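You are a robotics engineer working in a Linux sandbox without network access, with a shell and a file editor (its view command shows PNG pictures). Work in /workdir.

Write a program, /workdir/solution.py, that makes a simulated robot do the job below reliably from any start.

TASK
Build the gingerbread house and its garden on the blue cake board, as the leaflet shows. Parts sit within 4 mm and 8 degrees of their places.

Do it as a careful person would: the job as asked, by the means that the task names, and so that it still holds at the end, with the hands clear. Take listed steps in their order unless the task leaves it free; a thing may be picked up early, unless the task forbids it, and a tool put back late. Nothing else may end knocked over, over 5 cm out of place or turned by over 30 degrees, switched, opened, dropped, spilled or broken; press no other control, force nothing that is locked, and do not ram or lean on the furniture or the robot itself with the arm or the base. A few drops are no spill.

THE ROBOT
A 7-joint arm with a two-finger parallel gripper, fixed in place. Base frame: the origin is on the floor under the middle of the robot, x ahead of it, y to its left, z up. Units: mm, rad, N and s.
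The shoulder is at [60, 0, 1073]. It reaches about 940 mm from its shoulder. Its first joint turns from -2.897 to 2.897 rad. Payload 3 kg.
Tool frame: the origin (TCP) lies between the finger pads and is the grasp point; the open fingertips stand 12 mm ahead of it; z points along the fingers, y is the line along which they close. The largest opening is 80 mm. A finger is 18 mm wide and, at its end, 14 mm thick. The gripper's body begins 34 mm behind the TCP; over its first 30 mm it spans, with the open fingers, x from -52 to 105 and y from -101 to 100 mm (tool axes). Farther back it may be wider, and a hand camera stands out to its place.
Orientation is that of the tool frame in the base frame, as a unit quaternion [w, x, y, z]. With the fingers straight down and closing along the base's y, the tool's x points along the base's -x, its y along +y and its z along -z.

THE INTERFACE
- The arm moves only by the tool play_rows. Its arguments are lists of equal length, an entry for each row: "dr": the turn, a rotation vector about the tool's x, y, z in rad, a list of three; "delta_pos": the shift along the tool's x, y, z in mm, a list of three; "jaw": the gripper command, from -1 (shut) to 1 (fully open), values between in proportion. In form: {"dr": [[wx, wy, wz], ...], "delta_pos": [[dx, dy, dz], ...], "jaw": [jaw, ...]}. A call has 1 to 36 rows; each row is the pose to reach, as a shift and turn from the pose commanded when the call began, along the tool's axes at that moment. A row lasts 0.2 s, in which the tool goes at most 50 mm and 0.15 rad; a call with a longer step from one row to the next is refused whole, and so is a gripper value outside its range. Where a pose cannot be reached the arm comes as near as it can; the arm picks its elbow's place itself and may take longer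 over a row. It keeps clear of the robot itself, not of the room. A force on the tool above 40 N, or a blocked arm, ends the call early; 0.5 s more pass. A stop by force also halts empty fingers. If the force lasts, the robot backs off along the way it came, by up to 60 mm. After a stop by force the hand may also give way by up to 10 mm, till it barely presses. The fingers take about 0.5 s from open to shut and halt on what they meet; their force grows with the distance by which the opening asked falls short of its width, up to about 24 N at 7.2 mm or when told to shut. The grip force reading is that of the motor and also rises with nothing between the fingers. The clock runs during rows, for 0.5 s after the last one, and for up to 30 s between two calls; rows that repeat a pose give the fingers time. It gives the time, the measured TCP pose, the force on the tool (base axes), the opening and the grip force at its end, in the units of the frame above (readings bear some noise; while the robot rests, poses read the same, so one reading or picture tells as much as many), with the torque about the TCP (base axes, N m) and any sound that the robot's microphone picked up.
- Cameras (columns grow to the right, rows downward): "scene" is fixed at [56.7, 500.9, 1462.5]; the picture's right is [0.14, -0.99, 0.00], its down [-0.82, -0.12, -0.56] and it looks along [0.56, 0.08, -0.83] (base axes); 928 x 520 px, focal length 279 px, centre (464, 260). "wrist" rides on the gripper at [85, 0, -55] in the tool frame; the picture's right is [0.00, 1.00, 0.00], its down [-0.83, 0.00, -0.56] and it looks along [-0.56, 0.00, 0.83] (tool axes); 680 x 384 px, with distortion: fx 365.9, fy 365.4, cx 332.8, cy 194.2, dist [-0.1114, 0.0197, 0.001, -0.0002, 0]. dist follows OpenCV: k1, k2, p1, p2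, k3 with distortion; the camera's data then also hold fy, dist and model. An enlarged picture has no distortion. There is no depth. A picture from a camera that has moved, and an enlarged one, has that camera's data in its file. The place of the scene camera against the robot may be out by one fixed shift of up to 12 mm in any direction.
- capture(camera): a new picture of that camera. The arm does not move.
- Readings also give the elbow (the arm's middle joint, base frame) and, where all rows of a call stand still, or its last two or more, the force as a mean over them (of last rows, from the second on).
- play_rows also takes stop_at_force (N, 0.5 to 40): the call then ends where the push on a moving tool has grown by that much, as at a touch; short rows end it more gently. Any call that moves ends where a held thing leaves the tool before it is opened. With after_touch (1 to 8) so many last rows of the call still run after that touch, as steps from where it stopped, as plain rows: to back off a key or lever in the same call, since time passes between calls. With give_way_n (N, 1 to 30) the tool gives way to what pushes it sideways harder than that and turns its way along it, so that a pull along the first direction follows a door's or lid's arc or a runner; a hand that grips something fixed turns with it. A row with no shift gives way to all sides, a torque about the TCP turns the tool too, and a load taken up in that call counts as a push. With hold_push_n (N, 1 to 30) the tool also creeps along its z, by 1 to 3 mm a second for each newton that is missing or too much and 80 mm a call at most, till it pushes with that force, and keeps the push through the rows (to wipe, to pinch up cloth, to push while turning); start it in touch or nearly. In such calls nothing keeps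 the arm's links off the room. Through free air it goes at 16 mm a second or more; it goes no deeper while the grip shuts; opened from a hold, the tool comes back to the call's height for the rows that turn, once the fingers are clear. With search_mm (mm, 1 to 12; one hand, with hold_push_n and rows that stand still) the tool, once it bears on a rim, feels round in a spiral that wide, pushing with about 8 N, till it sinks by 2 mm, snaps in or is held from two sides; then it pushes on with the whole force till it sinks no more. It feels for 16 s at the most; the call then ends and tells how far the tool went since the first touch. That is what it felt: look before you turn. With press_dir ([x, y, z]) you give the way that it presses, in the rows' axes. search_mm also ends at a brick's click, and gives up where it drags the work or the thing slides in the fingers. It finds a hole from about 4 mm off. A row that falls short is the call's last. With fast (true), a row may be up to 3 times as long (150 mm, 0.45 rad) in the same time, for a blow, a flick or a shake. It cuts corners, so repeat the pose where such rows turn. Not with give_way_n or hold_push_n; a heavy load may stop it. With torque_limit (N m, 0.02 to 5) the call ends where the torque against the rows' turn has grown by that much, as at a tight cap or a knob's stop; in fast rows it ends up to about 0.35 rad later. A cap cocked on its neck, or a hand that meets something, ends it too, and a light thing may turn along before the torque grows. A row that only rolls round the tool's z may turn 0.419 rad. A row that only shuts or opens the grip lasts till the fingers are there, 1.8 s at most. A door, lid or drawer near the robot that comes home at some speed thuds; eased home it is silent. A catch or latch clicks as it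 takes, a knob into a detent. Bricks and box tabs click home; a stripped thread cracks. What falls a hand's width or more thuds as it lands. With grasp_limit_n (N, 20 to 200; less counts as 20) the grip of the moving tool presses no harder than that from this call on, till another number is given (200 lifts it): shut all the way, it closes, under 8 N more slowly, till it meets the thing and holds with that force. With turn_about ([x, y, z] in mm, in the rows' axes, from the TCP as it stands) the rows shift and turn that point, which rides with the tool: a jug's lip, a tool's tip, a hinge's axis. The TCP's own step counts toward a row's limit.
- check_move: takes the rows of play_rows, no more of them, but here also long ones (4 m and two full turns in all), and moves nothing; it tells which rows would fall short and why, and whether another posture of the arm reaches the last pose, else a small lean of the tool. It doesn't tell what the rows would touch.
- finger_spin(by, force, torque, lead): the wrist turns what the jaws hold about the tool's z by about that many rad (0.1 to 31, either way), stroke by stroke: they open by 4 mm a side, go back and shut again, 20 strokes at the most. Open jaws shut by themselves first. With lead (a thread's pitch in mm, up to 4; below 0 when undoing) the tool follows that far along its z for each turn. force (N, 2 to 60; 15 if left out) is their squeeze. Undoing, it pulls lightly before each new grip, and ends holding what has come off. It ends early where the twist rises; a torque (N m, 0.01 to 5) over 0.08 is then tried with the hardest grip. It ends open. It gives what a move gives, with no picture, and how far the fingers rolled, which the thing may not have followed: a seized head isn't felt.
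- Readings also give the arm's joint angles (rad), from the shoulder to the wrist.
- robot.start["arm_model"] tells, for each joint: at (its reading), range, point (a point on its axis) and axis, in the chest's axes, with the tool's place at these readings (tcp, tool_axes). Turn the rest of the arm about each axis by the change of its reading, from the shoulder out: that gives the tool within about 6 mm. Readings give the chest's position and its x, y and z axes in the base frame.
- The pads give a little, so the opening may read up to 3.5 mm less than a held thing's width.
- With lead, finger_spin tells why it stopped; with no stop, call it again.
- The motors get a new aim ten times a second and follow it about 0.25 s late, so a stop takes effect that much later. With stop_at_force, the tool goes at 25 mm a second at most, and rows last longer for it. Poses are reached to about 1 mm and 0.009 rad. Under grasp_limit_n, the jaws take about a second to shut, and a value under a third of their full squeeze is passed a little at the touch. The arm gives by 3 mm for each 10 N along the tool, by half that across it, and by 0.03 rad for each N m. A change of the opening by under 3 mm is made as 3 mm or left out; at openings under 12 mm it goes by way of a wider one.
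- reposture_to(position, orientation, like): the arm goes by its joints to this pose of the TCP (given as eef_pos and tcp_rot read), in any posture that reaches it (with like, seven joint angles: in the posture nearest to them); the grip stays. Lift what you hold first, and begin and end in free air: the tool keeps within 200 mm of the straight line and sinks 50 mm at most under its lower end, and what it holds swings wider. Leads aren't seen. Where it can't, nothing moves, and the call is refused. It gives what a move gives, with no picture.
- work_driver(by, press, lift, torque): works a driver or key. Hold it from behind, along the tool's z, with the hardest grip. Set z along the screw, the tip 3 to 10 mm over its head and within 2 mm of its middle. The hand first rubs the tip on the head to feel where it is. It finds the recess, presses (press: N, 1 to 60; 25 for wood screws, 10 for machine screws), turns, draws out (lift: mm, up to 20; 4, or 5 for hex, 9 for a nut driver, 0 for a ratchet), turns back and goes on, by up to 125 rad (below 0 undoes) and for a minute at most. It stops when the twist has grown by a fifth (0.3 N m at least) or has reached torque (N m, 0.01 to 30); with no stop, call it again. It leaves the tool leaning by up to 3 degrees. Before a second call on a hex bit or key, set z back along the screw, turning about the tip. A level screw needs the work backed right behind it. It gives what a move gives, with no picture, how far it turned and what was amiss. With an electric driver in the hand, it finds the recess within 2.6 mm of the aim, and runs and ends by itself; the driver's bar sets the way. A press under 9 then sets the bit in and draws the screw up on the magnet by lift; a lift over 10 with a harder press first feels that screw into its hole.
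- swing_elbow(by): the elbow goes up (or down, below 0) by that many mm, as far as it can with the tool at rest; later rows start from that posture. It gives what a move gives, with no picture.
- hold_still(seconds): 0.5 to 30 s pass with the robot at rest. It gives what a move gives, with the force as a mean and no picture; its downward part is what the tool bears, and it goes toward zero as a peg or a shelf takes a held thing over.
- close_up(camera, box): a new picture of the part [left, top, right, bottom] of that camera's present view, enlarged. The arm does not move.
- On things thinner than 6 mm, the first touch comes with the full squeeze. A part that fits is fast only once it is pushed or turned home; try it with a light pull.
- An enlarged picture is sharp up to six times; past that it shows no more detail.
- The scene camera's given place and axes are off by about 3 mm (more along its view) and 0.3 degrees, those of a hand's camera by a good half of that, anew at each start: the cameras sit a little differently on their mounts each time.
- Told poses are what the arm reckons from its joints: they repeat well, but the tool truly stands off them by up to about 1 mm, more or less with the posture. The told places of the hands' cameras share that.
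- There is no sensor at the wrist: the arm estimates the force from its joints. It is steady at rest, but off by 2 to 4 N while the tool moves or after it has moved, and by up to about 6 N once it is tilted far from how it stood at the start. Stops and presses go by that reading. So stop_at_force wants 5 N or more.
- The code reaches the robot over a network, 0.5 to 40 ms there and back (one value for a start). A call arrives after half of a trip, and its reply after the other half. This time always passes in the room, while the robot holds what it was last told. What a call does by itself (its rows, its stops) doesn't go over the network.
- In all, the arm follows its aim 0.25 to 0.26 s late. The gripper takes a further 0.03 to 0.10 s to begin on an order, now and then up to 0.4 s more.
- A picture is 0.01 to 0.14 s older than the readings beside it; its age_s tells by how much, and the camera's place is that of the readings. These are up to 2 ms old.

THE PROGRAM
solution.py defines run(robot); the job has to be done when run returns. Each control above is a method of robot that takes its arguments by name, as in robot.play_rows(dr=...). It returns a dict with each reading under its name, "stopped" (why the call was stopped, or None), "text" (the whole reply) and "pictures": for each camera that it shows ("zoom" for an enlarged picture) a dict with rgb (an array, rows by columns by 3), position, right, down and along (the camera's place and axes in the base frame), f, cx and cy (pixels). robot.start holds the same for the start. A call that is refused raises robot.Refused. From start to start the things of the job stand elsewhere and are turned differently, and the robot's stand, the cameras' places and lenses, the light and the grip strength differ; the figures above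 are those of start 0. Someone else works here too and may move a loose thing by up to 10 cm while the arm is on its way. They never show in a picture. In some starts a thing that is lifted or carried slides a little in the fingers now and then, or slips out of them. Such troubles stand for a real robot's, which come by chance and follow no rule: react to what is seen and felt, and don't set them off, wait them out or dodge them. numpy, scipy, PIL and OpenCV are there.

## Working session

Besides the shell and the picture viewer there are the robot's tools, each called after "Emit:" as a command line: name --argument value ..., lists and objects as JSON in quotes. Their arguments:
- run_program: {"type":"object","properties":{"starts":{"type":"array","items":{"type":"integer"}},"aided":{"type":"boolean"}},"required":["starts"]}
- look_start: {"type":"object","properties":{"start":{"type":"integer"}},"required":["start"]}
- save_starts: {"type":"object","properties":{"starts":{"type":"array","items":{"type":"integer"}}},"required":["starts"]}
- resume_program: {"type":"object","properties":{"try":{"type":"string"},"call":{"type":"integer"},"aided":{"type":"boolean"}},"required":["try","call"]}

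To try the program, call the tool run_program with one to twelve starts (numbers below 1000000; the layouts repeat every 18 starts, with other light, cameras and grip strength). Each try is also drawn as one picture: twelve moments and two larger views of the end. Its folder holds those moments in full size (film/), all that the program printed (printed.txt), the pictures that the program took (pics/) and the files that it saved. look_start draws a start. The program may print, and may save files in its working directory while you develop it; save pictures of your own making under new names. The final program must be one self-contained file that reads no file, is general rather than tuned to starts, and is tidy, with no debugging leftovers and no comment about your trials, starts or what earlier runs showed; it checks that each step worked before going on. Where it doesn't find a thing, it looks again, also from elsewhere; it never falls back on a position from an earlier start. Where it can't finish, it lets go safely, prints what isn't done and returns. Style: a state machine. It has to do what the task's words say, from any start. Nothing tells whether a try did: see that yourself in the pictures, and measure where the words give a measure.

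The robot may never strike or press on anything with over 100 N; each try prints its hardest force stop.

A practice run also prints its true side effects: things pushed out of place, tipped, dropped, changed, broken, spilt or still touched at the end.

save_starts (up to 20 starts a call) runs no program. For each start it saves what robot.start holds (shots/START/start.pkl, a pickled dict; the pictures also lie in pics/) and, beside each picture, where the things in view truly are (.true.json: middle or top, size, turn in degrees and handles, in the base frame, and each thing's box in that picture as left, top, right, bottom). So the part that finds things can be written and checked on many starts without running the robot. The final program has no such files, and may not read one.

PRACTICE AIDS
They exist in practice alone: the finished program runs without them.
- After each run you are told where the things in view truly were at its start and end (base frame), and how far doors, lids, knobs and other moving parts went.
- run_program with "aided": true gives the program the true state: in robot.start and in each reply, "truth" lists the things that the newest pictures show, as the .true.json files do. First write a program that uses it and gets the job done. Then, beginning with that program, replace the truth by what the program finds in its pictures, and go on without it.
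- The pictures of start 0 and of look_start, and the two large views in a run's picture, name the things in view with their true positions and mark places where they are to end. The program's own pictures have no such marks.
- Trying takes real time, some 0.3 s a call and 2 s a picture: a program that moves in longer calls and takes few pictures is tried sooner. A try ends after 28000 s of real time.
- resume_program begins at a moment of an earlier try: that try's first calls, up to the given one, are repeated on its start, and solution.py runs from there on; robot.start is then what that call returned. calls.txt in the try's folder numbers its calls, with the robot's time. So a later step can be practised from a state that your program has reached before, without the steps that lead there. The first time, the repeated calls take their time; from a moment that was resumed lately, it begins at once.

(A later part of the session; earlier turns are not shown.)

```bash
cd /workdir; ls; wc -l src/*; cat src/a_geometry.py src/b_shapes.py
```

```text
data
dev
m.png
m0.png
m1.png
m2.png
mont.py
pics
runs
shots
solution.py
src
start0
  273 src/a_geometry.py
  162 src/b_shapes.py
  349 src/c_vision.py
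  148 src/d_arm.py
  180 src/e_plan.py
 1112 total
"""Builds the gingerbread house and its garden on the cake board, in the leaflet's order.

Every thing is known by its shape, and found by fitting that shape to the pictures of
the hand's camera. Lengths are in mm and angles in rad; a pose is a 4 x 4 matrix.
"""
import functools
import heapq
import itertools
from dataclasses import dataclass

import cv2
import numpy as np
from scipy.spatial.distance import cdist
from scipy.spatial.transform import Rotation

# ---------------------------------------------------------------------------- geometry

X, Y, Z = np.eye(3)
rad = np.radians


def pose(position=(0, 0, 0), turn=(0, 0, 0)):
    """The pose with this position and this rotation vector or matrix."""
    T = np.eye(4)
    turn = np.asarray(turn, float)
    T[:3, :3] = turn if turn.ndim == 2 else Rotation.from_rotvec(turn).as_matrix()
    T[:3, 3] = position
    return T


def turned(axis, angle):
    return pose(turn=np.multiply(axis, angle))


def inverse(T):
    return pose(-T[:3, :3].T @ T[:3, 3], T[:3, :3].T)


def apply(T, points):
    return np.asarray(points, float) @ T[:3, :3].T + T[:3, 3]


def shifted(T, shift):
    """The pose T moved along the base's axes."""
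    return pose(shift) @ T


def twist(T):
    return np.r_[T[:3, 3], Rotation.from_matrix(T[:3, :3]).as_rotvec()]


def gap(A, B):
    """The distance and the angle between two poses."""
    step = twist(inverse(A) @ B)
    return np.linalg.norm(step[:3]), np.linalg.norm(step[3:])


def between(A, B, share):
    step = twist(inverse(A) @ B) * share
    return A @ pose(step[:3], step[3:])


def heading(vector):
    return np.arctan2(vector[1], vector[0])


def wrapped(angle):
    return (angle + np.pi) % (2 * np.pi) - np.pi


def unit(vectors):
    return vectors / np.maximum(np.linalg.norm(vectors, axis=-1, keepdims=True), 1e-9)


class Solid:
    """A convex solid of one material, spanned by two rings with equally many corners."""

    def __init__(self, first, second, material):
        first, second = np.asarray(first, float), np.asarray(second, float)
        self.material = material
        self.corners = np.vstack([first, second])
        first_next, second_next = np.roll(first, -1, 0), np.roll(second, -1, 0)
        normals = unit(np.vstack([np.cross(second_next - first, second - first_next),
                                  np.cross(first, first_next).sum(0),
                                  np.cross(second, second_next).sum(0)]))
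        anchors = np.vstack([first, first[0], second[0]])
        normals *= np.sign(((anchors - self.corners.mean(0)) * normals).sum(1))[:, None]
        self.planes = np.c_[normals, (normals * anchors).sum(1)]
        sides, caps = normals[:-2], np.repeat(normals[-2:, None], len(first), 1)
        # An edge is its two ends and the normals of the two faces that meet in it.
        self.edges = np.vstack([np.stack([first, first_next, sides, caps[0]], 1),
                                np.stack([second, second_next, sides, caps[1]], 1),
                                np.stack([first, second, sides, np.roll(sides, 1, 0)], 1)])


def slab(outline, y0, y1, material):
    """A convex outline in x and z, drawn out along y."""
    return Solid([(x, y0, z) for x, z in outline], [(x, y1, z) for x, z in outline], material)


def block(x0, x1, y0, y1, z0, z1, material):
    return slab([(x0, z0), (x1, z0), (x1, z1), (x0, z1)], y0, y1, material)


def mirrored(outline):
    return [(-x, z) for x, z in outline]


def symmetric(half):
    """The whole outline of a right half that is given from the bottom up."""
    return list(half) + [(-x, z) for x, z in half[::-1] if x]


def lathed(profile, material, sides=16):
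    """A convex body of revolution from its (radius, z) profile."""
    angles = np.arange(sides) * 2 * np.pi / sides
    rings = [np.c_[r * np.cos(angles), r * np.sin(angles), np.full(sides, z)] for r, z in profile]
    return [Solid(a, b, material) for a, b in zip(rings, rings[1:])]


def bead(start, end, height, chamfer):
    """The cross-section of a rail: upright sides under a chamfered top."""
    inset, drop = chamfer
    return [(start, 0), (end, 0), (end, height - drop), (end - inset, height),
            (start + inset, height), (start, height - drop)]


def rail(x0, x1, y0, y1, height, chamfer, material):
    """A straight rail that runs along the longer side of its footprint."""
    if y1 - y0 > x1 - x0:
        return slab(bead(x0, x1, height, chamfer), y0, y1, material)
    section = bead(y0, y1, height, chamfer)
    return Solid([(x0, y, z) for y, z in section], [(x1, y, z) for y, z in section], material)


def socket(x, y, half_x, half_y, width, height, chamfer, material):
    """Four rails round a rectangular opening."""
    return ([rail(x - half_x, x + half_x, y0, y0 + width, height, chamfer, material)
             for y0 in (y - half_y - width, y + half_y)]
            + [rail(x0, x0 + width, y - half_y - width, y + half_y + width, height, chamfer, material)
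               for x0 in (x - half_x - width, x + half_x)])


def collar(x, y, inner, outer, height, chamfer, material, sides=16):
    """A rail bent into a ring."""
    section = bead(inner, outer, height, chamfer)
    cuts = [[(x + r * np.cos(a), y + r * np.sin(a), z) for r, z in section]
            for a in np.linspace(0, 2 * np.pi, sides + 1)]
    return [Solid(a, b, material) for a, b in zip(cuts, cuts[1:])]


def piping(strokes, half_thickness):
    """Icing lines on both faces of a flat part: the ends and the face's normal of each piece."""
    return [[(a[0], side * half_thickness, a[1]), (b[0], side * half_thickness, b[1]), side * Y]
            for side in (-1, 1) for stroke in strokes for a, b in zip(stroke, stroke[1:])]


def arc(x, z, radius, start, end, pieces):
    return [(x + radius * np.cos(a), z + radius * np.sin(a)) for a in np.linspace(start, end, pieces + 1)]


def window(x, z, half_x, half_z):
    return ([[(x - half_x, z + k * half_z), (x + half_x, z + k * half_z)] for k in (-1, 0, 1)]
            + [[(x + k * half_x, z - half_z), (x + k * half_x, z + half_z)] for k in (-1, 0, 1)])


def along_pieces(pieces, spacing):
    """Points at about equal spacing on straight pieces: the piece and the share of its length."""
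    lengths = np.linalg.norm(pieces[:, 1] - pieces[:, 0], axis=1)
    marks = np.arange(spacing / 2, lengths.sum(), spacing)
    ends = np.cumsum(lengths)
    piece = np.searchsorted(ends, marks)
    margin = np.minimum(0.5, 0.8 / lengths[piece])
    return piece, np.clip(1 - (ends[piece] - marks) / lengths[piece], margin, 1 - margin)


class Shape:
    """A union of convex solids, with the icing lines that are drawn on it."""

    def __init__(self, solids, lines=()):
        self.planes = np.tile([0.0, 0.0, 0.0, 1e6], (len(solids), max(len(s.planes) for s in solids), 1))
        for planes, solid in zip(self.planes, solids):
            planes[:len(solid.planes)] = solid.planes
        self.centres = np.array([(s.corners.min(0) + s.corners.max(0)) / 2 for s in solids])
        self.radii = np.array([np.linalg.norm(s.corners - c, axis=1).max() for s, c in zip(solids, self.centres)])
        self.materials = np.array([s.material for s in solids])
        self.edges = np.vstack([s.edges for s in solids])
        self.lines = np.array(lines, float).reshape(-1, 3, 3)
        self.corners = np.vstack([s.corners for s in solids])
        self.centre = (self.corners.min(0) + self.corners.max(0)) / 2
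        self.radius = np.linalg.norm(self.corners - self.centre, axis=1).max()

    def wires(self):
        """Points all along the edges."""
        piece, share = along_pieces(self.edges, 3.0)
        starts, ends = self.edges[piece, 0], self.edges[piece, 1]
        points = np.vstack([self.corners, starts + share[:, None] * (ends - starts)])
        return points[np.unique(np.round(points / 1.5), axis=0, return_index=True)[1]]

    def distance(self, points, limit):
        """How near the points come to the solids, up to the limit; below 0 is inside."""
        points = points[np.linalg.norm(points - self.centre, axis=1) < self.radius + limit]
        point, solid = np.nonzero(cdist(points, self.centres) < self.radii + limit)
        outside = np.einsum('ijk,ik->ij', self.planes[solid, :, :3], points[point]) - self.planes[solid, :, 3]
        return outside.max(1).min(initial=limit)

    def meet(self, origin, rays):
        """Where unit rays from one origin enter the solids: ray, distance, material, normal."""
        offsets = self.centres - origin
        ray, solid = np.nonzero((offsets ** 2).sum(1) - (rays @ offsets.T) ** 2 < self.radii ** 2)
        room = (self.planes[..., 3] - self.planes[..., :3] @ origin)[solid]
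        rate = np.einsum('ijk,ik->ij', self.planes[solid, :, :3], rays[ray]) + 1e-12
        reach = room / rate
        entries = np.where(rate < 0, reach, -np.inf)
        face = entries.argmax(1)
        entry = entries[np.arange(len(face)), face]
        hit = (entry > 0) & (entry < np.where(rate > 0, reach, np.inf).min(1))
        return ray[hit], entry[hit], self.materials[solid[hit]], self.planes[solid[hit], face[hit], :3]


class Body:
    """A shape at a pose. A body that stands on a carrier goes along when that is moved."""

    def __init__(self, shape, T, carrier=None):
        self.shape = shape
        self.put(T, carrier)

    def put(self, T, carrier):
        self.carrier = carrier
        self.T = T

    @property
    def T(self):
        return self.carrier.T @ self.local if self.carrier else self.local

    @T.setter
    def T(self, T):
        self.local = inverse(self.carrier.T) @ T if self.carrier else T

    @property
    def centre(self):
        return apply(self.T, self.shape.centre)


def clearance(body, others, limit):
    """The narrowest gap between a body and the others, up to the limit."""
    least, centre, back = limit, body.centre, inverse(body.T)
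    for other in others:
        if np.linalg.norm(other.centre - centre) < body.shape.radius + other.shape.radius + limit:
            T = back @ other.T
            least = min(least, body.shape.distance(apply(T, other.shape.wires), limit),
                        other.shape.distance(apply(inverse(T), body.shape.corners), limit))
    return least


def cast(bodies, origin, rays):
    """What each unit ray meets first: distance, index of the body, material and normal."""
    depth, owner = np.full(len(rays), np.inf), np.full(len(rays), -1)
    material, normal = np.full(len(rays), -1), np.zeros((len(rays), 3))
    for index, body in enumerate(bodies):
        offset = body.centre - origin
        near = np.flatnonzero(offset @ offset - (rays @ offset) ** 2 < body.shape.radius ** 2)
        if not len(near):
            continue
        R = body.T[:3, :3]
        ray, entry, stuff, facing = body.shape.meet(apply(inverse(body.T), origin), rays[near] @ R)
        order = np.argsort(-entry)
        order = order[entry[order] < depth[near[ray[order]]]]
        ray = near[ray[order]]
        depth[ray], owner[ray], material[ray], normal[ray] = entry[order], index, stuff[order], facing[order] @ R.T
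    return depth, owner, material, normal


# ------------------------------------------------------------------------------ the kit
# A part's origin is the middle of its foot; x runs along it and y through it.

(WHITE, BLUE, GINGER, WOOD, DARK_GREEN, PALE_GREEN, PINK, CHOCOLATE, RED, YELLOW, PURPLE, ORANGE,
 CLOTH, CREAM, BLACK, STEEL) = range(16)

TABLE_TOP = 740.0
PLATE_TOP = TABLE_TOP + 10      # the faces of the board and of the rack
TRAY_FLOOR = TABLE_TOP + 4
HOUSE_Y = 40.55                 # the middle of the house on the board
ROOF_PITCH = rad(37.9)
EAVE = (66.16, 52.63)           # where a gable's slope meets its hook


def board_shape():
    chamfer, solids = (1.35, 2.1), [block(-145, 145, -115, 115, -10, 0, BLUE)]
    solids += socket(0, HOUSE_Y, 55.87, 45.83, 6, 11.9, chamfer, WHITE)
    solids += socket(0, HOUSE_Y, 42.02, 31.94, 6, 11.9, chamfer, WHITE)
    solids += socket(0, -21.53, 15.96, 3.94, 6, 8.8, chamfer, WHITE)
    for side in (-1, 1):
        x, y = side * 107.9, -24.97
        solids += [rail(x - 9.43, x + 9.43, y0, y0 + 6, 9.8, chamfer, WHITE) for y0 in (y - 33.03, y + 27.03)]
        solids += [rail(x0, x0 + 6, y0, y0 + 22.35, 9.8, chamfer, WHITE)
                   for x0 in (x - 9.43, x + 3.43) for y0 in (y - 27.03, y + 4.68)]
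        solids += socket(side * 78.65, -92.54, 31.05, 3.93, 6, 8.8, chamfer, WHITE)
        solids += collar(side * 24.19, -92.55, 6.5, 11.63, 14.85, (1.95, 2.15), WHITE)
    for x, y in ((-46.35, -52.27), (0, -56.32), (46.35, -52.27)):
        solids += collar(x, y, 11.02, 15.11, 6, (1.2, 1.65), WHITE)
    return Shape(solids)


def gable_shape():
    hook = [(66.44, 43.15), (76.62, 55.86), (71.46, 59.65), EAVE]
    outlines = [symmetric([(54.6, 0), (54.6, 40.5)]), symmetric([(54.6, 40.5), hook[0], EAVE, (0, 104.1)]),
                hook, mirrored(hook)]
    strokes = [[(-52.35, 57.81), (0, 98.93), (52.35, 57.81)], arc(0, 74.17, 9.04, 0, 2 * np.pi, 12),
               *window(-34.84, 35.4, 7.93, 9.91), *window(34.84, 35.4, 7.93, 9.91)]
    return Shape([slab(outline, -3.5, 3.5, GINGER) for outline in outlines], piping(strokes, 3.9))


def wall_shape():
    return Shape([block(-36.9, 36.9, -3.5, 3.5, 0, 57.3, GINGER)], piping(window(0, 31, 13, 9.85), 3.6))


def door_shape():
    outline = [(-14.64, 0), (14.64, 0)] + arc(0, 31.23, 14.64, 0, np.pi, 8)
    strokes = [arc(0, 30.9, 10.94, 0, np.pi, 6), [(0, 10), (0, 35)]]
    return Shape([slab(outline, -3.5, 3.5, CHOCOLATE)], piping(strokes, 3.35))


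def roof_shape():
    """A roof panel, lying flat; its x points to the eave."""
    solids = [block(-41.2, 41.2, -59.85, 59.85, 0, 5.8, GINGER), block(-4.1, 20.7, -13.8, 13.8, 5.8, 24.2, GINGER),
              block(-6.2, 22.8, -15.15, 15.15, 24.2, 26, WHITE)]
    rows = [[(x + 7 * abs(np.sin(np.pi * k / 4)), 4 * k - 56, 6.3) for k in range(29)]
            for x in np.arange(-33.5, 30, 15)]
    return Shape(solids, [(a, b, Z) for row in rows for a, b in zip(row, row[1:])])


def chimney_shape():
    leg = [(0, 11.7), (20.8, 0), (20.8, 15.4), (13.76, 21), (0, 21)]
    solids = [slab(outline, -12.7, 12.7, RED)
              for outline in (leg, mirrored(leg), symmetric([(13.76, 21), (13.76, 41.85)]))]
    return Shape(solids + [block(-14.94, 14.94, -13.79, 13.79, 41.85, 44.2, WHITE)],
                 piping([[(-11, z), (11, z)] for z in (27, 34)], 13))


def tree_shape(whole, halves, material):
    """A slotted tree, from the outlines of its whole tiers and of the right halves of its slit ones."""
    outlines = [symmetric(half) for half in whole] + halves + [mirrored(half) for half in halves]
    strokes = [[(side * 7.1, z), (side * x, z - 3)] for side in (-1, 1)
               for x, z in ((22, 16.5), (18, 33.3), (14, 52.7))]
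    return Shape([slab(outline, -3, 3, material) for outline in outlines], piping(strokes, 2.9))


def dark_tree_shape():
    return tree_shape([[(25.9, 0), (25.9, 10), (16.7, 27.7)], [(21.6, 27.7), (19, 33)]],
                      [[(3.63, 33), (19, 33), (11.9, 47.7), (3.63, 47.7)],
                       [(3.63, 47.7), (16.7, 47.7), (9.4, 68.7), (3.63, 68.7)]], DARK_GREEN)


def pale_tree_shape():
    return tree_shape([[(18.1, 35), (11.9, 47.7)], [(16.7, 47.7), (9.4, 68.7), (2.3, 76.9)]],
                      [[(3.63, 0), (25.9, 0), (25.9, 10), (16.7, 27.7), (3.63, 27.7)],
                       [(3.63, 27.7), (21.6, 27.7), (18.1, 35), (3.63, 35)]], PALE_GREEN)


def gumdrop_shape(material):
    return Shape(lathed([(9.95, 0), (9.7, 10.5), (9, 14.5), (5.8, 19.7)], material))


def fence_shape():
    half = 29.83 / 4
    pickets = half * np.array([-3, -1, 1, 3])
    solids = [slab([(x - half, 0), (x + half, 0), (x + half, 29.2), (x, 33.7), (x - half, 29.2)], -3.5, 3.5, PINK)
              for x in pickets]
    return Shape(solids, piping([[(-27, 19.6), (27, 19.6)]] + [[(x, 9), (x, 29)] for x in pickets], 4))


def stick_shape():
    return Shape(lathed([(6, 0), (6, 55)], WHITE))


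# The rack's slots, from the door's: for each kind of part their half length, half width and places.
RACK_SLOTS = {
    'gable': (56.9, 5.3, [(-68, 212), (-108, 265)]),
    'wall': (38.9, 5.3, [(-32, 159), (-144, 159)]),
    'door': (16.9, 5.3, [(0, 0)]),
    'dark tree': (27.9, 4.8, [(-78, 53), (-168, 53)]),
    'pale tree': (27.9, 4.8, [(-78, 106), (-168, 106)]),
    'fence': (31.9, 5.3, [(-78, 0), (-168, 0)]),
    'candy stick': (7, 7, [(0, 53), (0, 106)]),
}


def rack_shape():
    solids = [block(-211.7, 35.9, -23.65, 293.2, -10, 0, WOOD)]
    for half_x, half_y, places in RACK_SLOTS.values():
        for x, y in places:
            solids += (collar(x, y, half_x, 11.8, 12.8, (1.3, 2), WOOD, 12) if half_x == half_y
                       else socket(x, y, half_x, half_y, 4.85, 9.4, (1.3, 2), WOOD))
    return Shape(solids)


def tray_shape():
    rim = [(0, 0), (2, 0), (8, 9.5), (6.5, 12), (3, 12), (0, 4)]
    mitres = [[(x * (104.5 + out), y * (149 + out), z) for out, z in rim]
              for x, y in ((1, 1), (-1, 1), (-1, -1), (1, -1), (1, 1))]
    return Shape([block(-105, 105, -149.5, 149.5, 0, 4, CREAM)]
                 + [Solid(a, b, STEEL) for a, b in zip(mitres, mitres[1:])])


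def leaflet_shape():
    """The sheet leans back from its foot; the blue plan is printed in its lower right corner."""
    lean = turned(X, -rad(29))

    def sheet(x0, x1, z0, z1, y, material):
        faces = [apply(lean, [(x0, at, z0), (x1, at, z0), (x1, at, z1), (x0, at, z1)]) for at in (y, 3)]
        return Solid(*faces, material)
    return Shape([sheet(-211, 211, 0, 303, 0, WHITE), sheet(107, 195, 11, 80, -0.1, BLUE)])


@functools.cache
def hand_shape(opening):
    """The gripper with its camera and the wrist, in the tool frame."""
    def ring(half_x, y0, y1, z):
        return [(-half_x, y0, z), (half_x, y0, z), (half_x, y1, z), (-half_x, y1, z)]

    solids = [Solid(ring(19, -101, 101, -34), ring(26, -101, 101, -70), STEEL),
              block(-31, 31, -101, 101, -110, -70, STEEL), block(-52, -28, -26, 26, -82, -46, STEEL),
              block(-46, 46, -88, 46, -152, -100, STEEL), block(-62, 62, -62, 62, -290, -152, STEEL),
              slab([(95, -50), (111, -69), (91, -84), (77, -64)], -13, 13, BLACK),
              slab([(30, -88), (80, -66), (88, -80), (30, -102)], -6, 6, BLACK)]
    for side in (-1, 1):
        y = side * (opening / 2 + np.array([0, 10, 14.5, 6, 15, 26]))
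        solids += [Solid(ring(9, y[0], y[1], 12), ring(9, y[0], y[1], -6), BLACK),
                   Solid(ring(9, y[1], y[2], 12), ring(9, y[1], y[2], -6), STEEL),
                   Solid(ring(9, y[3], y[2], -6), ring(10.5, y[4], y[5], -24), STEEL),
                   Solid(ring(10.5, y[4], y[5], -24), ring(10.5, y[4], y[5], -34), STEEL)]
    return Shape(solids)
```

```bash
cd /workdir; cat src/c_vision.py
```

```text
# ------------------------------------------------------------------------------ vision

# The tone of each material in white light.
TONES = np.float32([
    (4.80, 0.00, 0.00), (4.55, -0.42, -0.04), (4.05, 1.00, -0.02), (4.30, 0.56, -0.06),
    (3.75, -0.06, -0.45), (4.15, 0.37, -0.51), (4.40, 0.39, 0.23), (3.60, 0.48, 0.02),
    (3.85, 1.16, 0.42), (4.40, 1.48, -0.61), (4.25, -0.20, 0.65), (4.30, 1.58, -0.18),
    (4.60, 0.02, -0.14), (4.85, 0.17, -0.03), (3.65, 0.00, 0.00), (4.65, -0.02, 0.00)])
TO_TONES = np.float32([[1 / 3, 1, 0.5], [1 / 3, 0, -1], [1 / 3, -1, 0.5]])
TONE_WEIGHTS = np.float32([
    np.linalg.inv(np.diag([0.55, 0.1, 0.04]) ** 2 + np.outer(hue, hue) * 0.17 ** 2 + np.eye(3) * (hue @ hue) * 0.04 ** 2)
    for hue in TONES * [0, 1, 1]])
TABLE = Body(Shape([block(-600, 1500, -600, 1500, -10, 0, CLOTH)]), pose((0, 0, TABLE_TOP)))
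CHANCE = np.random.default_rng(0)


def tones(rgb):
    """Log brightness and two log colour ratios; shade changes only the first."""
    return np.log(np.asarray(rgb, np.float32) + 6) @ TO_TONES


def likeness(seen, material, slack=1.7):
    """How well tones agree with the colour of a material, from 0 to 1."""
    off = seen - TONES[material]
    return np.exp(-0.5 * ((off[..., None, :] @ TONE_WEIGHTS[material])[..., 0, :] * off).sum(-1) / slack ** 2)


class View:
    """A picture without distortion, the pose of the camera, and the hand as it stood."""

    def __init__(self, picture, hand, correction=np.eye(4), gains=(1, 1, 1)):
        axes = Rotation.from_matrix(np.c_[picture['right'], picture['down'], picture['along']])
        self.told = pose(picture['position'], axes.as_matrix())
        self.T = self.told @ correction
        self.hand = hand
        self.focal = picture['f']
        self.middle = np.array([picture['cx'], picture['cy']])
        self.rgb = picture['rgb']
        self.size = np.array(self.rgb.shape[1::-1])
        self.smooth = cv2.GaussianBlur(self.rgb.astype(np.float32), (0, 0), 0.7) * np.float32(gains)

    @property
    def origin(self):
        return self.T[:3, 3]

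    def project(self, points):
        """The pixels of points of the base frame, and their depths."""
        local = (points - self.origin) @ self.T[:3, :3]
        depth = np.maximum(local[..., 2], 1e-3)
        return self.middle + self.focal * local[..., :2] / depth[..., None], depth

    def rays(self, pixels):
        flat = (pixels - self.middle) / self.focal
        return unit(np.c_[flat, np.ones(len(flat))]) @ self.T[:3, :3].T

    def on_level(self, pixels, height):
        """The points at this height that the pixels show."""
        rays = self.rays(pixels)
        return self.origin + rays * ((height - self.origin[2]) / np.minimum(rays[:, 2], -1e-3))[:, None]

    def holds(self, pixels, margin=0):
        return ((pixels > margin) & (pixels < self.size - margin)).all(-1)

    def sample(self, pixels):
        grid = np.float32(pixels - 0.5)
        return cv2.remap(self.smooth, grid[..., 0], grid[..., 1], cv2.INTER_LINEAR, borderMode=cv2.BORDER_REPLICATE)

    def compare(self, bodies, step):
        """A grid of pixels, the tones seen there, and the material and the distance that should be there."""
        grid = np.mgrid[step // 2:self.size[1]:step, step // 2:self.size[0]:step][::-1].transpose(1, 2, 0) + 0.5
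        depth, _, material, _ = cast([self.hand, *bodies], self.origin, self.rays(grid.reshape(-1, 2)))
        without_icing = cv2.erode(self.smooth, np.ones((3, 3)))[step // 2::step, step // 2::step]
        return grid, tones(without_icing), material.reshape(grid.shape[:2]), depth.reshape(grid.shape[:2])


class Marks:
    """The points of a body's edges and icing lines that a view should show, each with the
    places across it at which the picture does show such an edge or line."""

    CHOICES = 5

    def __init__(self, view, body, others, reach, count=700):
        self.view, self.body = view, body
        shape, bodies = body.shape, [body, view.hand] + [other for other in others if other is not body]
        eye = apply(inverse(body.T), view.origin)
        facing = np.einsum('ijk,ik->ij', shape.edges[:, 2:], unit(eye - shape.edges[:, 0]))
        sharp = (shape.edges[:, 2] * shape.edges[:, 3]).sum(1) < 0.6
        grounded = (shape.edges[:, :2, 2] == 0).all(1)
        edges = np.flatnonzero((facing.max(1) > 0) & ((facing.min(1) <= 0) | sharp | grounded))
        lines = np.flatnonzero((shape.lines[:, 2] * unit(eye - shape.lines[:, 0])).sum(1) > 0.3)
        self.source = np.r_[edges, len(shape.edges) + lines]
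        pieces = np.vstack([shape.edges[edges, :2], shape.lines[lines, :2]])
        total = np.linalg.norm(pieces[:, 1] - pieces[:, 0], axis=1).sum()
        piece, share = along_pieces(pieces, max(0.7, total / (2.5 * count)))
        course = pieces[piece, 1] - pieces[piece, 0]
        points = pieces[piece, 0] + share[:, None] * course
        pixels, depth = view.project(apply(body.T, points))
        tangents = view.project(apply(body.T, points + 0.1 * unit(course)))[0] - pixels
        scale = depth / view.focal
        kept = np.flatnonzero(view.holds(pixels, 5) & (np.linalg.norm(tangents, axis=1) * scale > 0.015))
        normals = unit(tangents[kept]) @ np.array([[0, 1], [-1, 0]])
        aside = normals * (0.35 / scale[kept])[:, None]
        spots = np.vstack([pixels[kept], pixels[kept] - aside, pixels[kept] + aside])
        met, owner, material, normal = (a.reshape(3, len(kept), *a.shape[1:])
                                        for a in cast(bodies, view.origin, view.rays(spots)))
        distance = np.linalg.norm(points[kept] - eye, axis=1)
        is_line = piece[kept] >= len(edges)
        differ = material[1] != material[2]
        folded = ((normal[1] * normal[2]).sum(1) < 0.6) | (np.abs(np.minimum(met[1], 1e4) - np.minimum(met[2], 1e4)) > 6)
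        own = (owner[1:] == 0).any(0) & (met[1:].max(0) > distance - 3)
        shown = (met[0] > distance - 0.4) & np.where(is_line, (owner == 0).all(0), own & (differ | folded))
        kept, normals = kept[shown], normals[shown]
        self.source, self.share = self.source[piece[kept]], share[kept]
        self.points, self.pixels, self.normals, self.scale = points[kept], pixels[kept], normals, scale[kept]
        self.is_line, self.sides = is_line[shown], material[1:, shown]
        self.own_side = (owner[1:] == 0)[:, shown]
        self.weights = np.where(self.is_line | differ[shown], 1.0, 0.25)
        self.offsets, self.qualities = self._candidates(reach)

    def __len__(self):
        return len(self.points)

    def _candidates(self, reach):
        """For each point, the best offsets along its normal in mm, and their qualities."""
        if not len(self):
            return np.zeros((2, 0, self.CHOICES))
        stride = np.maximum(0.8, 0.12 / self.scale)
        half = int(np.clip(reach / np.median(stride * self.scale), 4, 90))
        steps = np.arange(-half - 12, half + 13)
        pixels = self.pixels[:, None] + self.normals[:, None] * (stride[:, None] * steps)[..., None]
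        tangents = self.normals[:, None, ::-1] * [1.5, -1.5]
        colours = sum(self.view.sample(pixels + k * tangents) for k in (-1, 0, 1)) / 3
        profile = tones(colours)
        rows, inner = np.arange(len(self))[:, None], np.arange(11, len(steps) - 11)[None]

        def at(shift, values=profile):
            return values[rows, inner + shift]

        before, after = (at(-2) + at(-3) + at(-4)) / 3, (at(2) + at(3) + at(4)) / 3
        weigh = np.float32([0.5, 1, 1])
        step = (after - before) * weigh
        height = np.linalg.norm(step, axis=-1)
        first, second = self.sides[0][:, None], self.sides[1][:, None]
        expected = (TONES[second] - TONES[first]) * weigh
        extent = np.linalg.norm(expected, axis=-1)
        known = (first != second) & (self.sides.min(0) >= 0)[:, None]
        agreement = np.clip((unit(step) * unit(expected)).sum(-1), 0, 1) ** 2
        as_expected = known * agreement * np.clip(height / np.maximum(0.5 * extent, 0.08), 0, 1)
        inside = np.where(self.own_side[0][:, None], likeness(before, first), 0) \
            + np.where(self.own_side[1][:, None], likeness(after, second), 0)
        inside = np.sqrt(inside / np.maximum(self.own_side.sum(0), 1)[:, None])
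        outside = np.where(self.own_side[0][:, None], likeness(after, first), likeness(before, second))
        anyhow = np.where(first == second, np.clip(height / 0.08, 0, 1) * np.sqrt(outside),
                          np.clip(height / 0.25, 0, 1) * (1 - 0.8 * outside) * np.where(known, 0.5, 0.9))
        quality = inside * np.maximum(as_expected, anyhow)
        slope = np.linalg.norm(at(1, colours) + at(2, colours) - at(-1, colours) - at(-2, colours), axis=-1)

        width = np.clip(np.round(1.7 / (stride * self.scale)), 2, 11).astype(int)[:, None]
        core = (at(0) + at(width // 3) + at(-(width // 3)) + at(width // 2) + at(-(width // 2)))[..., 0] / 5
        flanks = at(width), at(-width)
        ridge = core - np.maximum(flanks[0][..., 0], flanks[1][..., 0])
        icing = np.clip(ridge / np.where(first == PINK, 0.08, 0.3), 0, 1) \
            * np.sqrt(np.maximum(likeness(flanks[0], first), likeness(flanks[1], first)))
        quality = np.where(self.is_line[:, None], icing, quality)
        slope = np.where(self.is_line[:, None], core - (flanks[0] + flanks[1])[..., 0] / 2, slope)

        left, middle, right = slope[:, :-2], slope[:, 1:-1], slope[:, 2:]
        peaks = (middle >= left) & (middle > right) & self.view.holds(pixels[:, 12:-12], 3)
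        quality = quality[:, 1:-1] * peaks
        places = steps[12:-12] + np.clip(0.5 * (right - left) / np.maximum(2 * middle - left - right, 1e-6), -1, 1)
        best = np.argsort(-quality, axis=1)[:, :self.CHOICES]
        return places[rows, best] * (stride * self.scale)[:, None], quality[rows, best]

    def rates(self, pivot):
        """How far each point moves across its edge for a small twist of the body about the pivot."""
        points = apply(self.body.T, self.points)
        local = apply(inverse(self.view.T), points)
        across = np.c_[self.normals, -(self.normals * local[:, :2]).sum(1) / local[:, 2]]
        across = across @ self.view.T[:3, :3].T @ pivot[:3, :3]
        return np.c_[across, np.cross(apply(inverse(pivot), points), across)]


class Evidence:
    """The marks of several bodies and views, to be explained by one small change."""

    def __init__(self, marks):
        self.offsets = np.vstack([m.offsets for m in marks])
        self.weights = np.concatenate([m.weights for m in marks])
        self.qualities = np.vstack([m.qualities for m in marks]) * self.weights[:, None]
        self.blur = 0.6 * np.concatenate([m.scale for m in marks])

    def agreement(self, moves, tolerance):
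        """How well each candidate of each mark agrees with these moves of the marks."""
        misses = (self.offsets - moves[..., None]) / np.hypot(tolerance, self.blur)[:, None]
        return self.qualities * np.exp(-0.5 * misses ** 2)

    def explain(self, rates, spread, spent, reach):
        """The change that explains the marks best, given its usual spread and how much of it is spent."""
        change = np.zeros(len(spread))
        if reach > 2.5:
            stride = np.minimum(spread, 0.5 * reach / np.sqrt((rates ** 2).mean(0) + 1e-12))
            tries = CHANCE.normal(size=(500, len(spread))) * stride * np.linspace(0, 1, 500)[:, None] ** 0.3
            gains = [self.agreement(rates @ attempt, reach / 7).max(1).sum() for attempt in tries]
            change = tries[np.argmax(gains - 0.5 * (((tries + spent) / spread) ** 2).sum(1))]
        rows = np.arange(len(rates))
        for tolerance in np.geomspace(max(reach / 5, 0.5), max(reach / 15, 0.3), 7):
            agreement = self.agreement(rates @ change, tolerance)
            best = agreement.argmax(1)
            weighted = rates.T * agreement[rows, best] / (4 * (tolerance ** 2 + self.blur ** 2))
            change = np.linalg.solve(weighted @ rates + np.diag(spread ** -2.0),
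                                     weighted @ self.offsets[rows, best] - spent / spread ** 2)
        return change

    def support(self, moves):
        """The share of the marks that the pictures bear out."""
        return np.minimum(self.agreement(moves, 0.6).max(1) / 0.5, self.weights).sum() / (self.weights.sum() + 5)


def fit(body, views, others, spread, reach, riders=(), frame=None):
    """Moves a body to where the views show it and its riders, and tells how well they bear it out.

    spread is the usual error of its pose as a twist in the frame, by default its own;
    reach is how far its edges may be off."""
    spread = np.maximum(np.asarray(spread, float), 1e-6)
    frame = body.T if frame is None else frame
    anchor, spent = inverse(body.T) @ frame, np.zeros(6)
    while True:
        marks = [Marks(view, shown, [*others, body, *riders], reach, 700 if shown is body else 100)
                 for view in views for shown in (body, *riders)]
        if sum(map(len, marks)) < 8:
            return 0.0
        pivot, evidence = body.T @ anchor, Evidence(marks)
        rates = np.vstack([m.rates(pivot) for m in marks])
        change = evidence.explain(rates, spread, spent, reach)
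        body.T = pivot @ pose(change[:3], change[3:]) @ inverse(anchor)
        spent = twist(inverse(frame) @ body.T @ anchor)
        if reach <= 2.5:
            return evidence.support(rates @ change)
        reach = max(reach / 2.5, 2)


def calibrate(board, views, others):
    """Fits the board and the camera's seat on the hand together; returns the camera's correction."""
    spread = np.r_[5, 5, 0.02, [3] * 3, [0.006] * 3, np.tile([0.4] * 3 + [0.001] * 3, len(views))]
    spent = np.zeros(len(spread))
    for reach in (8, 5, 3, 2, 2):
        marks = [Marks(view, board, others, reach, 500) for view in views]
        blocks = []
        for index, m in enumerate(marks):
            own = np.zeros((len(m), len(views), 6))
            own[:, index] = -m.rates(m.view.T)
            blocks.append(np.c_[m.rates(board.T)[:, [0, 1, 5]], own[:, index], own.reshape(len(m), 6 * len(views))])
        change = Evidence(marks).explain(np.vstack(blocks), spread, spent, reach)
        spent += change
        board.T = board.T @ pose((*change[:2], 0), Z * change[2])
        correction = pose(spent[3:6], spent[6:9])
        for view, wobble in zip(views, spent[9:].reshape(-1, 6)):
            view.T = view.told @ correction @ pose(wobble[:3], wobble[3:])
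    return correction


def white_balance(board, views):
    """The gains of red, green and blue that give the board its usual tone."""
    seen = np.vstack([seen[material == BLUE] for _, seen, material, _ in (view.compare([board], 6) for view in views)])
    return np.exp((TONES[BLUE] - np.median(seen, 0)) @ np.linalg.inv(TO_TONES))


def probes(bodies, count=400):
    """Points all over a group of bodies, in the first one's frame, with the way they face and their material."""
    back = inverse(bodies[0].T)
    group = [Body(body.shape, back @ body.T) for body in bodies]
    corners = np.vstack([apply(body.T, body.shape.corners) for body in group])
    found = []
    for way in unit(np.array([way for way in itertools.product((-1, 0, 1), repeat=3) if any(way)], float)):
        origin = corners.mean(0) + 2000 * way
        rays = unit(CHANCE.uniform(corners.min(0), corners.max(0), (500, 3)) - origin)
        depth, _, material, normal = cast(group, origin, rays)
        hit = material >= 0
        found.append(np.c_[origin + rays[hit] * depth[hit, None], unit(normal[hit] + way), material[hit]])
    found = np.vstack(found)
    materials = found[:, 6].astype(int)
    share = np.bincount(materials)[materials] ** -0.6
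    chosen = CHANCE.choice(len(found), count, False, share / share.sum())
    return found[chosen, :3], found[chosen, 3:6], materials[chosen]


def spun(vectors, angles):
    cos, sin = np.cos(angles), np.sin(angles)
    x, y, z = np.moveaxis(vectors, -1, 0)
    return np.stack([cos * x - sin * y, sin * x + cos * y, z], -1)


def search(bodies, rests, views, known, middle, within, turn=np.pi, wanted=4):
    """The poses in which a group of bodies best explains colours that the known bodies do not.

    rests are the poses in which it may stand or lie at the origin. From one of them it is
    turned by up to turn, and shifted to within a distance of the middle."""
    points, ways, materials = probes(bodies)
    kinds, kind = np.unique(materials, return_inverse=True)
    points = np.array([apply(rest, points) for rest in rests])
    ways = np.array([ways @ rest[:3, :3].T for rest in rests])
    step, seeds, maps, tries = 2, 500, [], []
    for view in views:
        grid, seen, material, depth = view.compare(known, step)
        explained = np.maximum(likeness(seen, material) * (material >= 0), 0.25)
        ground = view.on_level(grid.reshape(-1, 2), PLATE_TOP).reshape(seen.shape)
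        near = np.linalg.norm((ground - middle)[..., :2], axis=-1) < within
        gains = np.array([np.minimum(likeness(seen, k, 1.3) - explained, near) for k in kinds])
        maps.append((gains, depth))
        # Each first try lays one probe on a pixel of its colour.
        for index in np.flatnonzero((gains > 0.3).any((1, 2)) & ((kinds != WHITE) | (len(kinds) == 1))):
            rest, angles = CHANCE.integers(len(rests), size=seeds), CHANCE.uniform(-turn, turn, seeds)
            offsets = spun(points[rest, CHANCE.choice(np.flatnonzero(kind == index), seeds)], angles)
            spots = view.on_level(CHANCE.choice(grid[gains[index] > 0.3], seeds), offsets[:, 2])
            tries.append(np.c_[(spots - offsets)[:, :2], angles, rest])
    if not tries:
        return []

    def scores(some):
        rest, angles = some[:, 3].astype(int), some[:, 2:3]
        spots, facing = spun(points[rest], angles) + some[:, None, :3] * [1, 1, 0], spun(ways[rest], angles)
        total = 0
        for view, (gains, depth) in zip(views, maps):
            pixels, distance = view.project(spots)[0], np.linalg.norm(view.origin - spots, axis=-1)
            column, row = np.moveaxis(np.clip(pixels, 0, view.size - 2).astype(int) // step, -1, 0)
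            shown = view.holds(pixels, 2) & (distance < depth[row, column] + 8)
            frontal = np.maximum((facing * (view.origin - spots)).sum(-1) / distance, 0) ** 2
            total = total + (shown * frontal * gains[kind, row, column]).mean(1)
        return total

    radius, leaders = bodies[0].shape.radius, []
    score, tries = np.concatenate([scores(some) for some in tries]), np.vstack(tries)
    for index in np.argsort(-score):
        x, y, angle, rest = (tries[leaders] - tries[index]).T
        if ((np.hypot(x, y) > radius / 2) | (np.abs(wrapped(angle)) > 0.6) | (rest != 0)).all():
            leaders.append(index)
        if len(leaders) == 3 * wanted:
            break
    tries = tries[leaders]
    for stride in np.geomspace(0.25, 0.015, 10):
        steps = CHANCE.normal(size=(len(tries), 24, 4)) * [radius, radius, 1.5, 0] * stride
        steps[:, 0] = 0
        near = tries[:, None] + steps
        score = scores(near.reshape(-1, 4)).reshape(len(tries), -1)
        tries, score = near[np.arange(len(tries)), score.argmax(1)], score.max(1)
    merits = 1 - 0.5 * (score.max() - score) / max(score.max(), 0.02)
    return [(merit, pose((x, y, 0), Z * angle) @ rests[int(rest)])
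            for merit, (x, y, angle, rest) in sorted(zip(merits, tries), key=lambda pair: -pair[0])[:wanted]]
```

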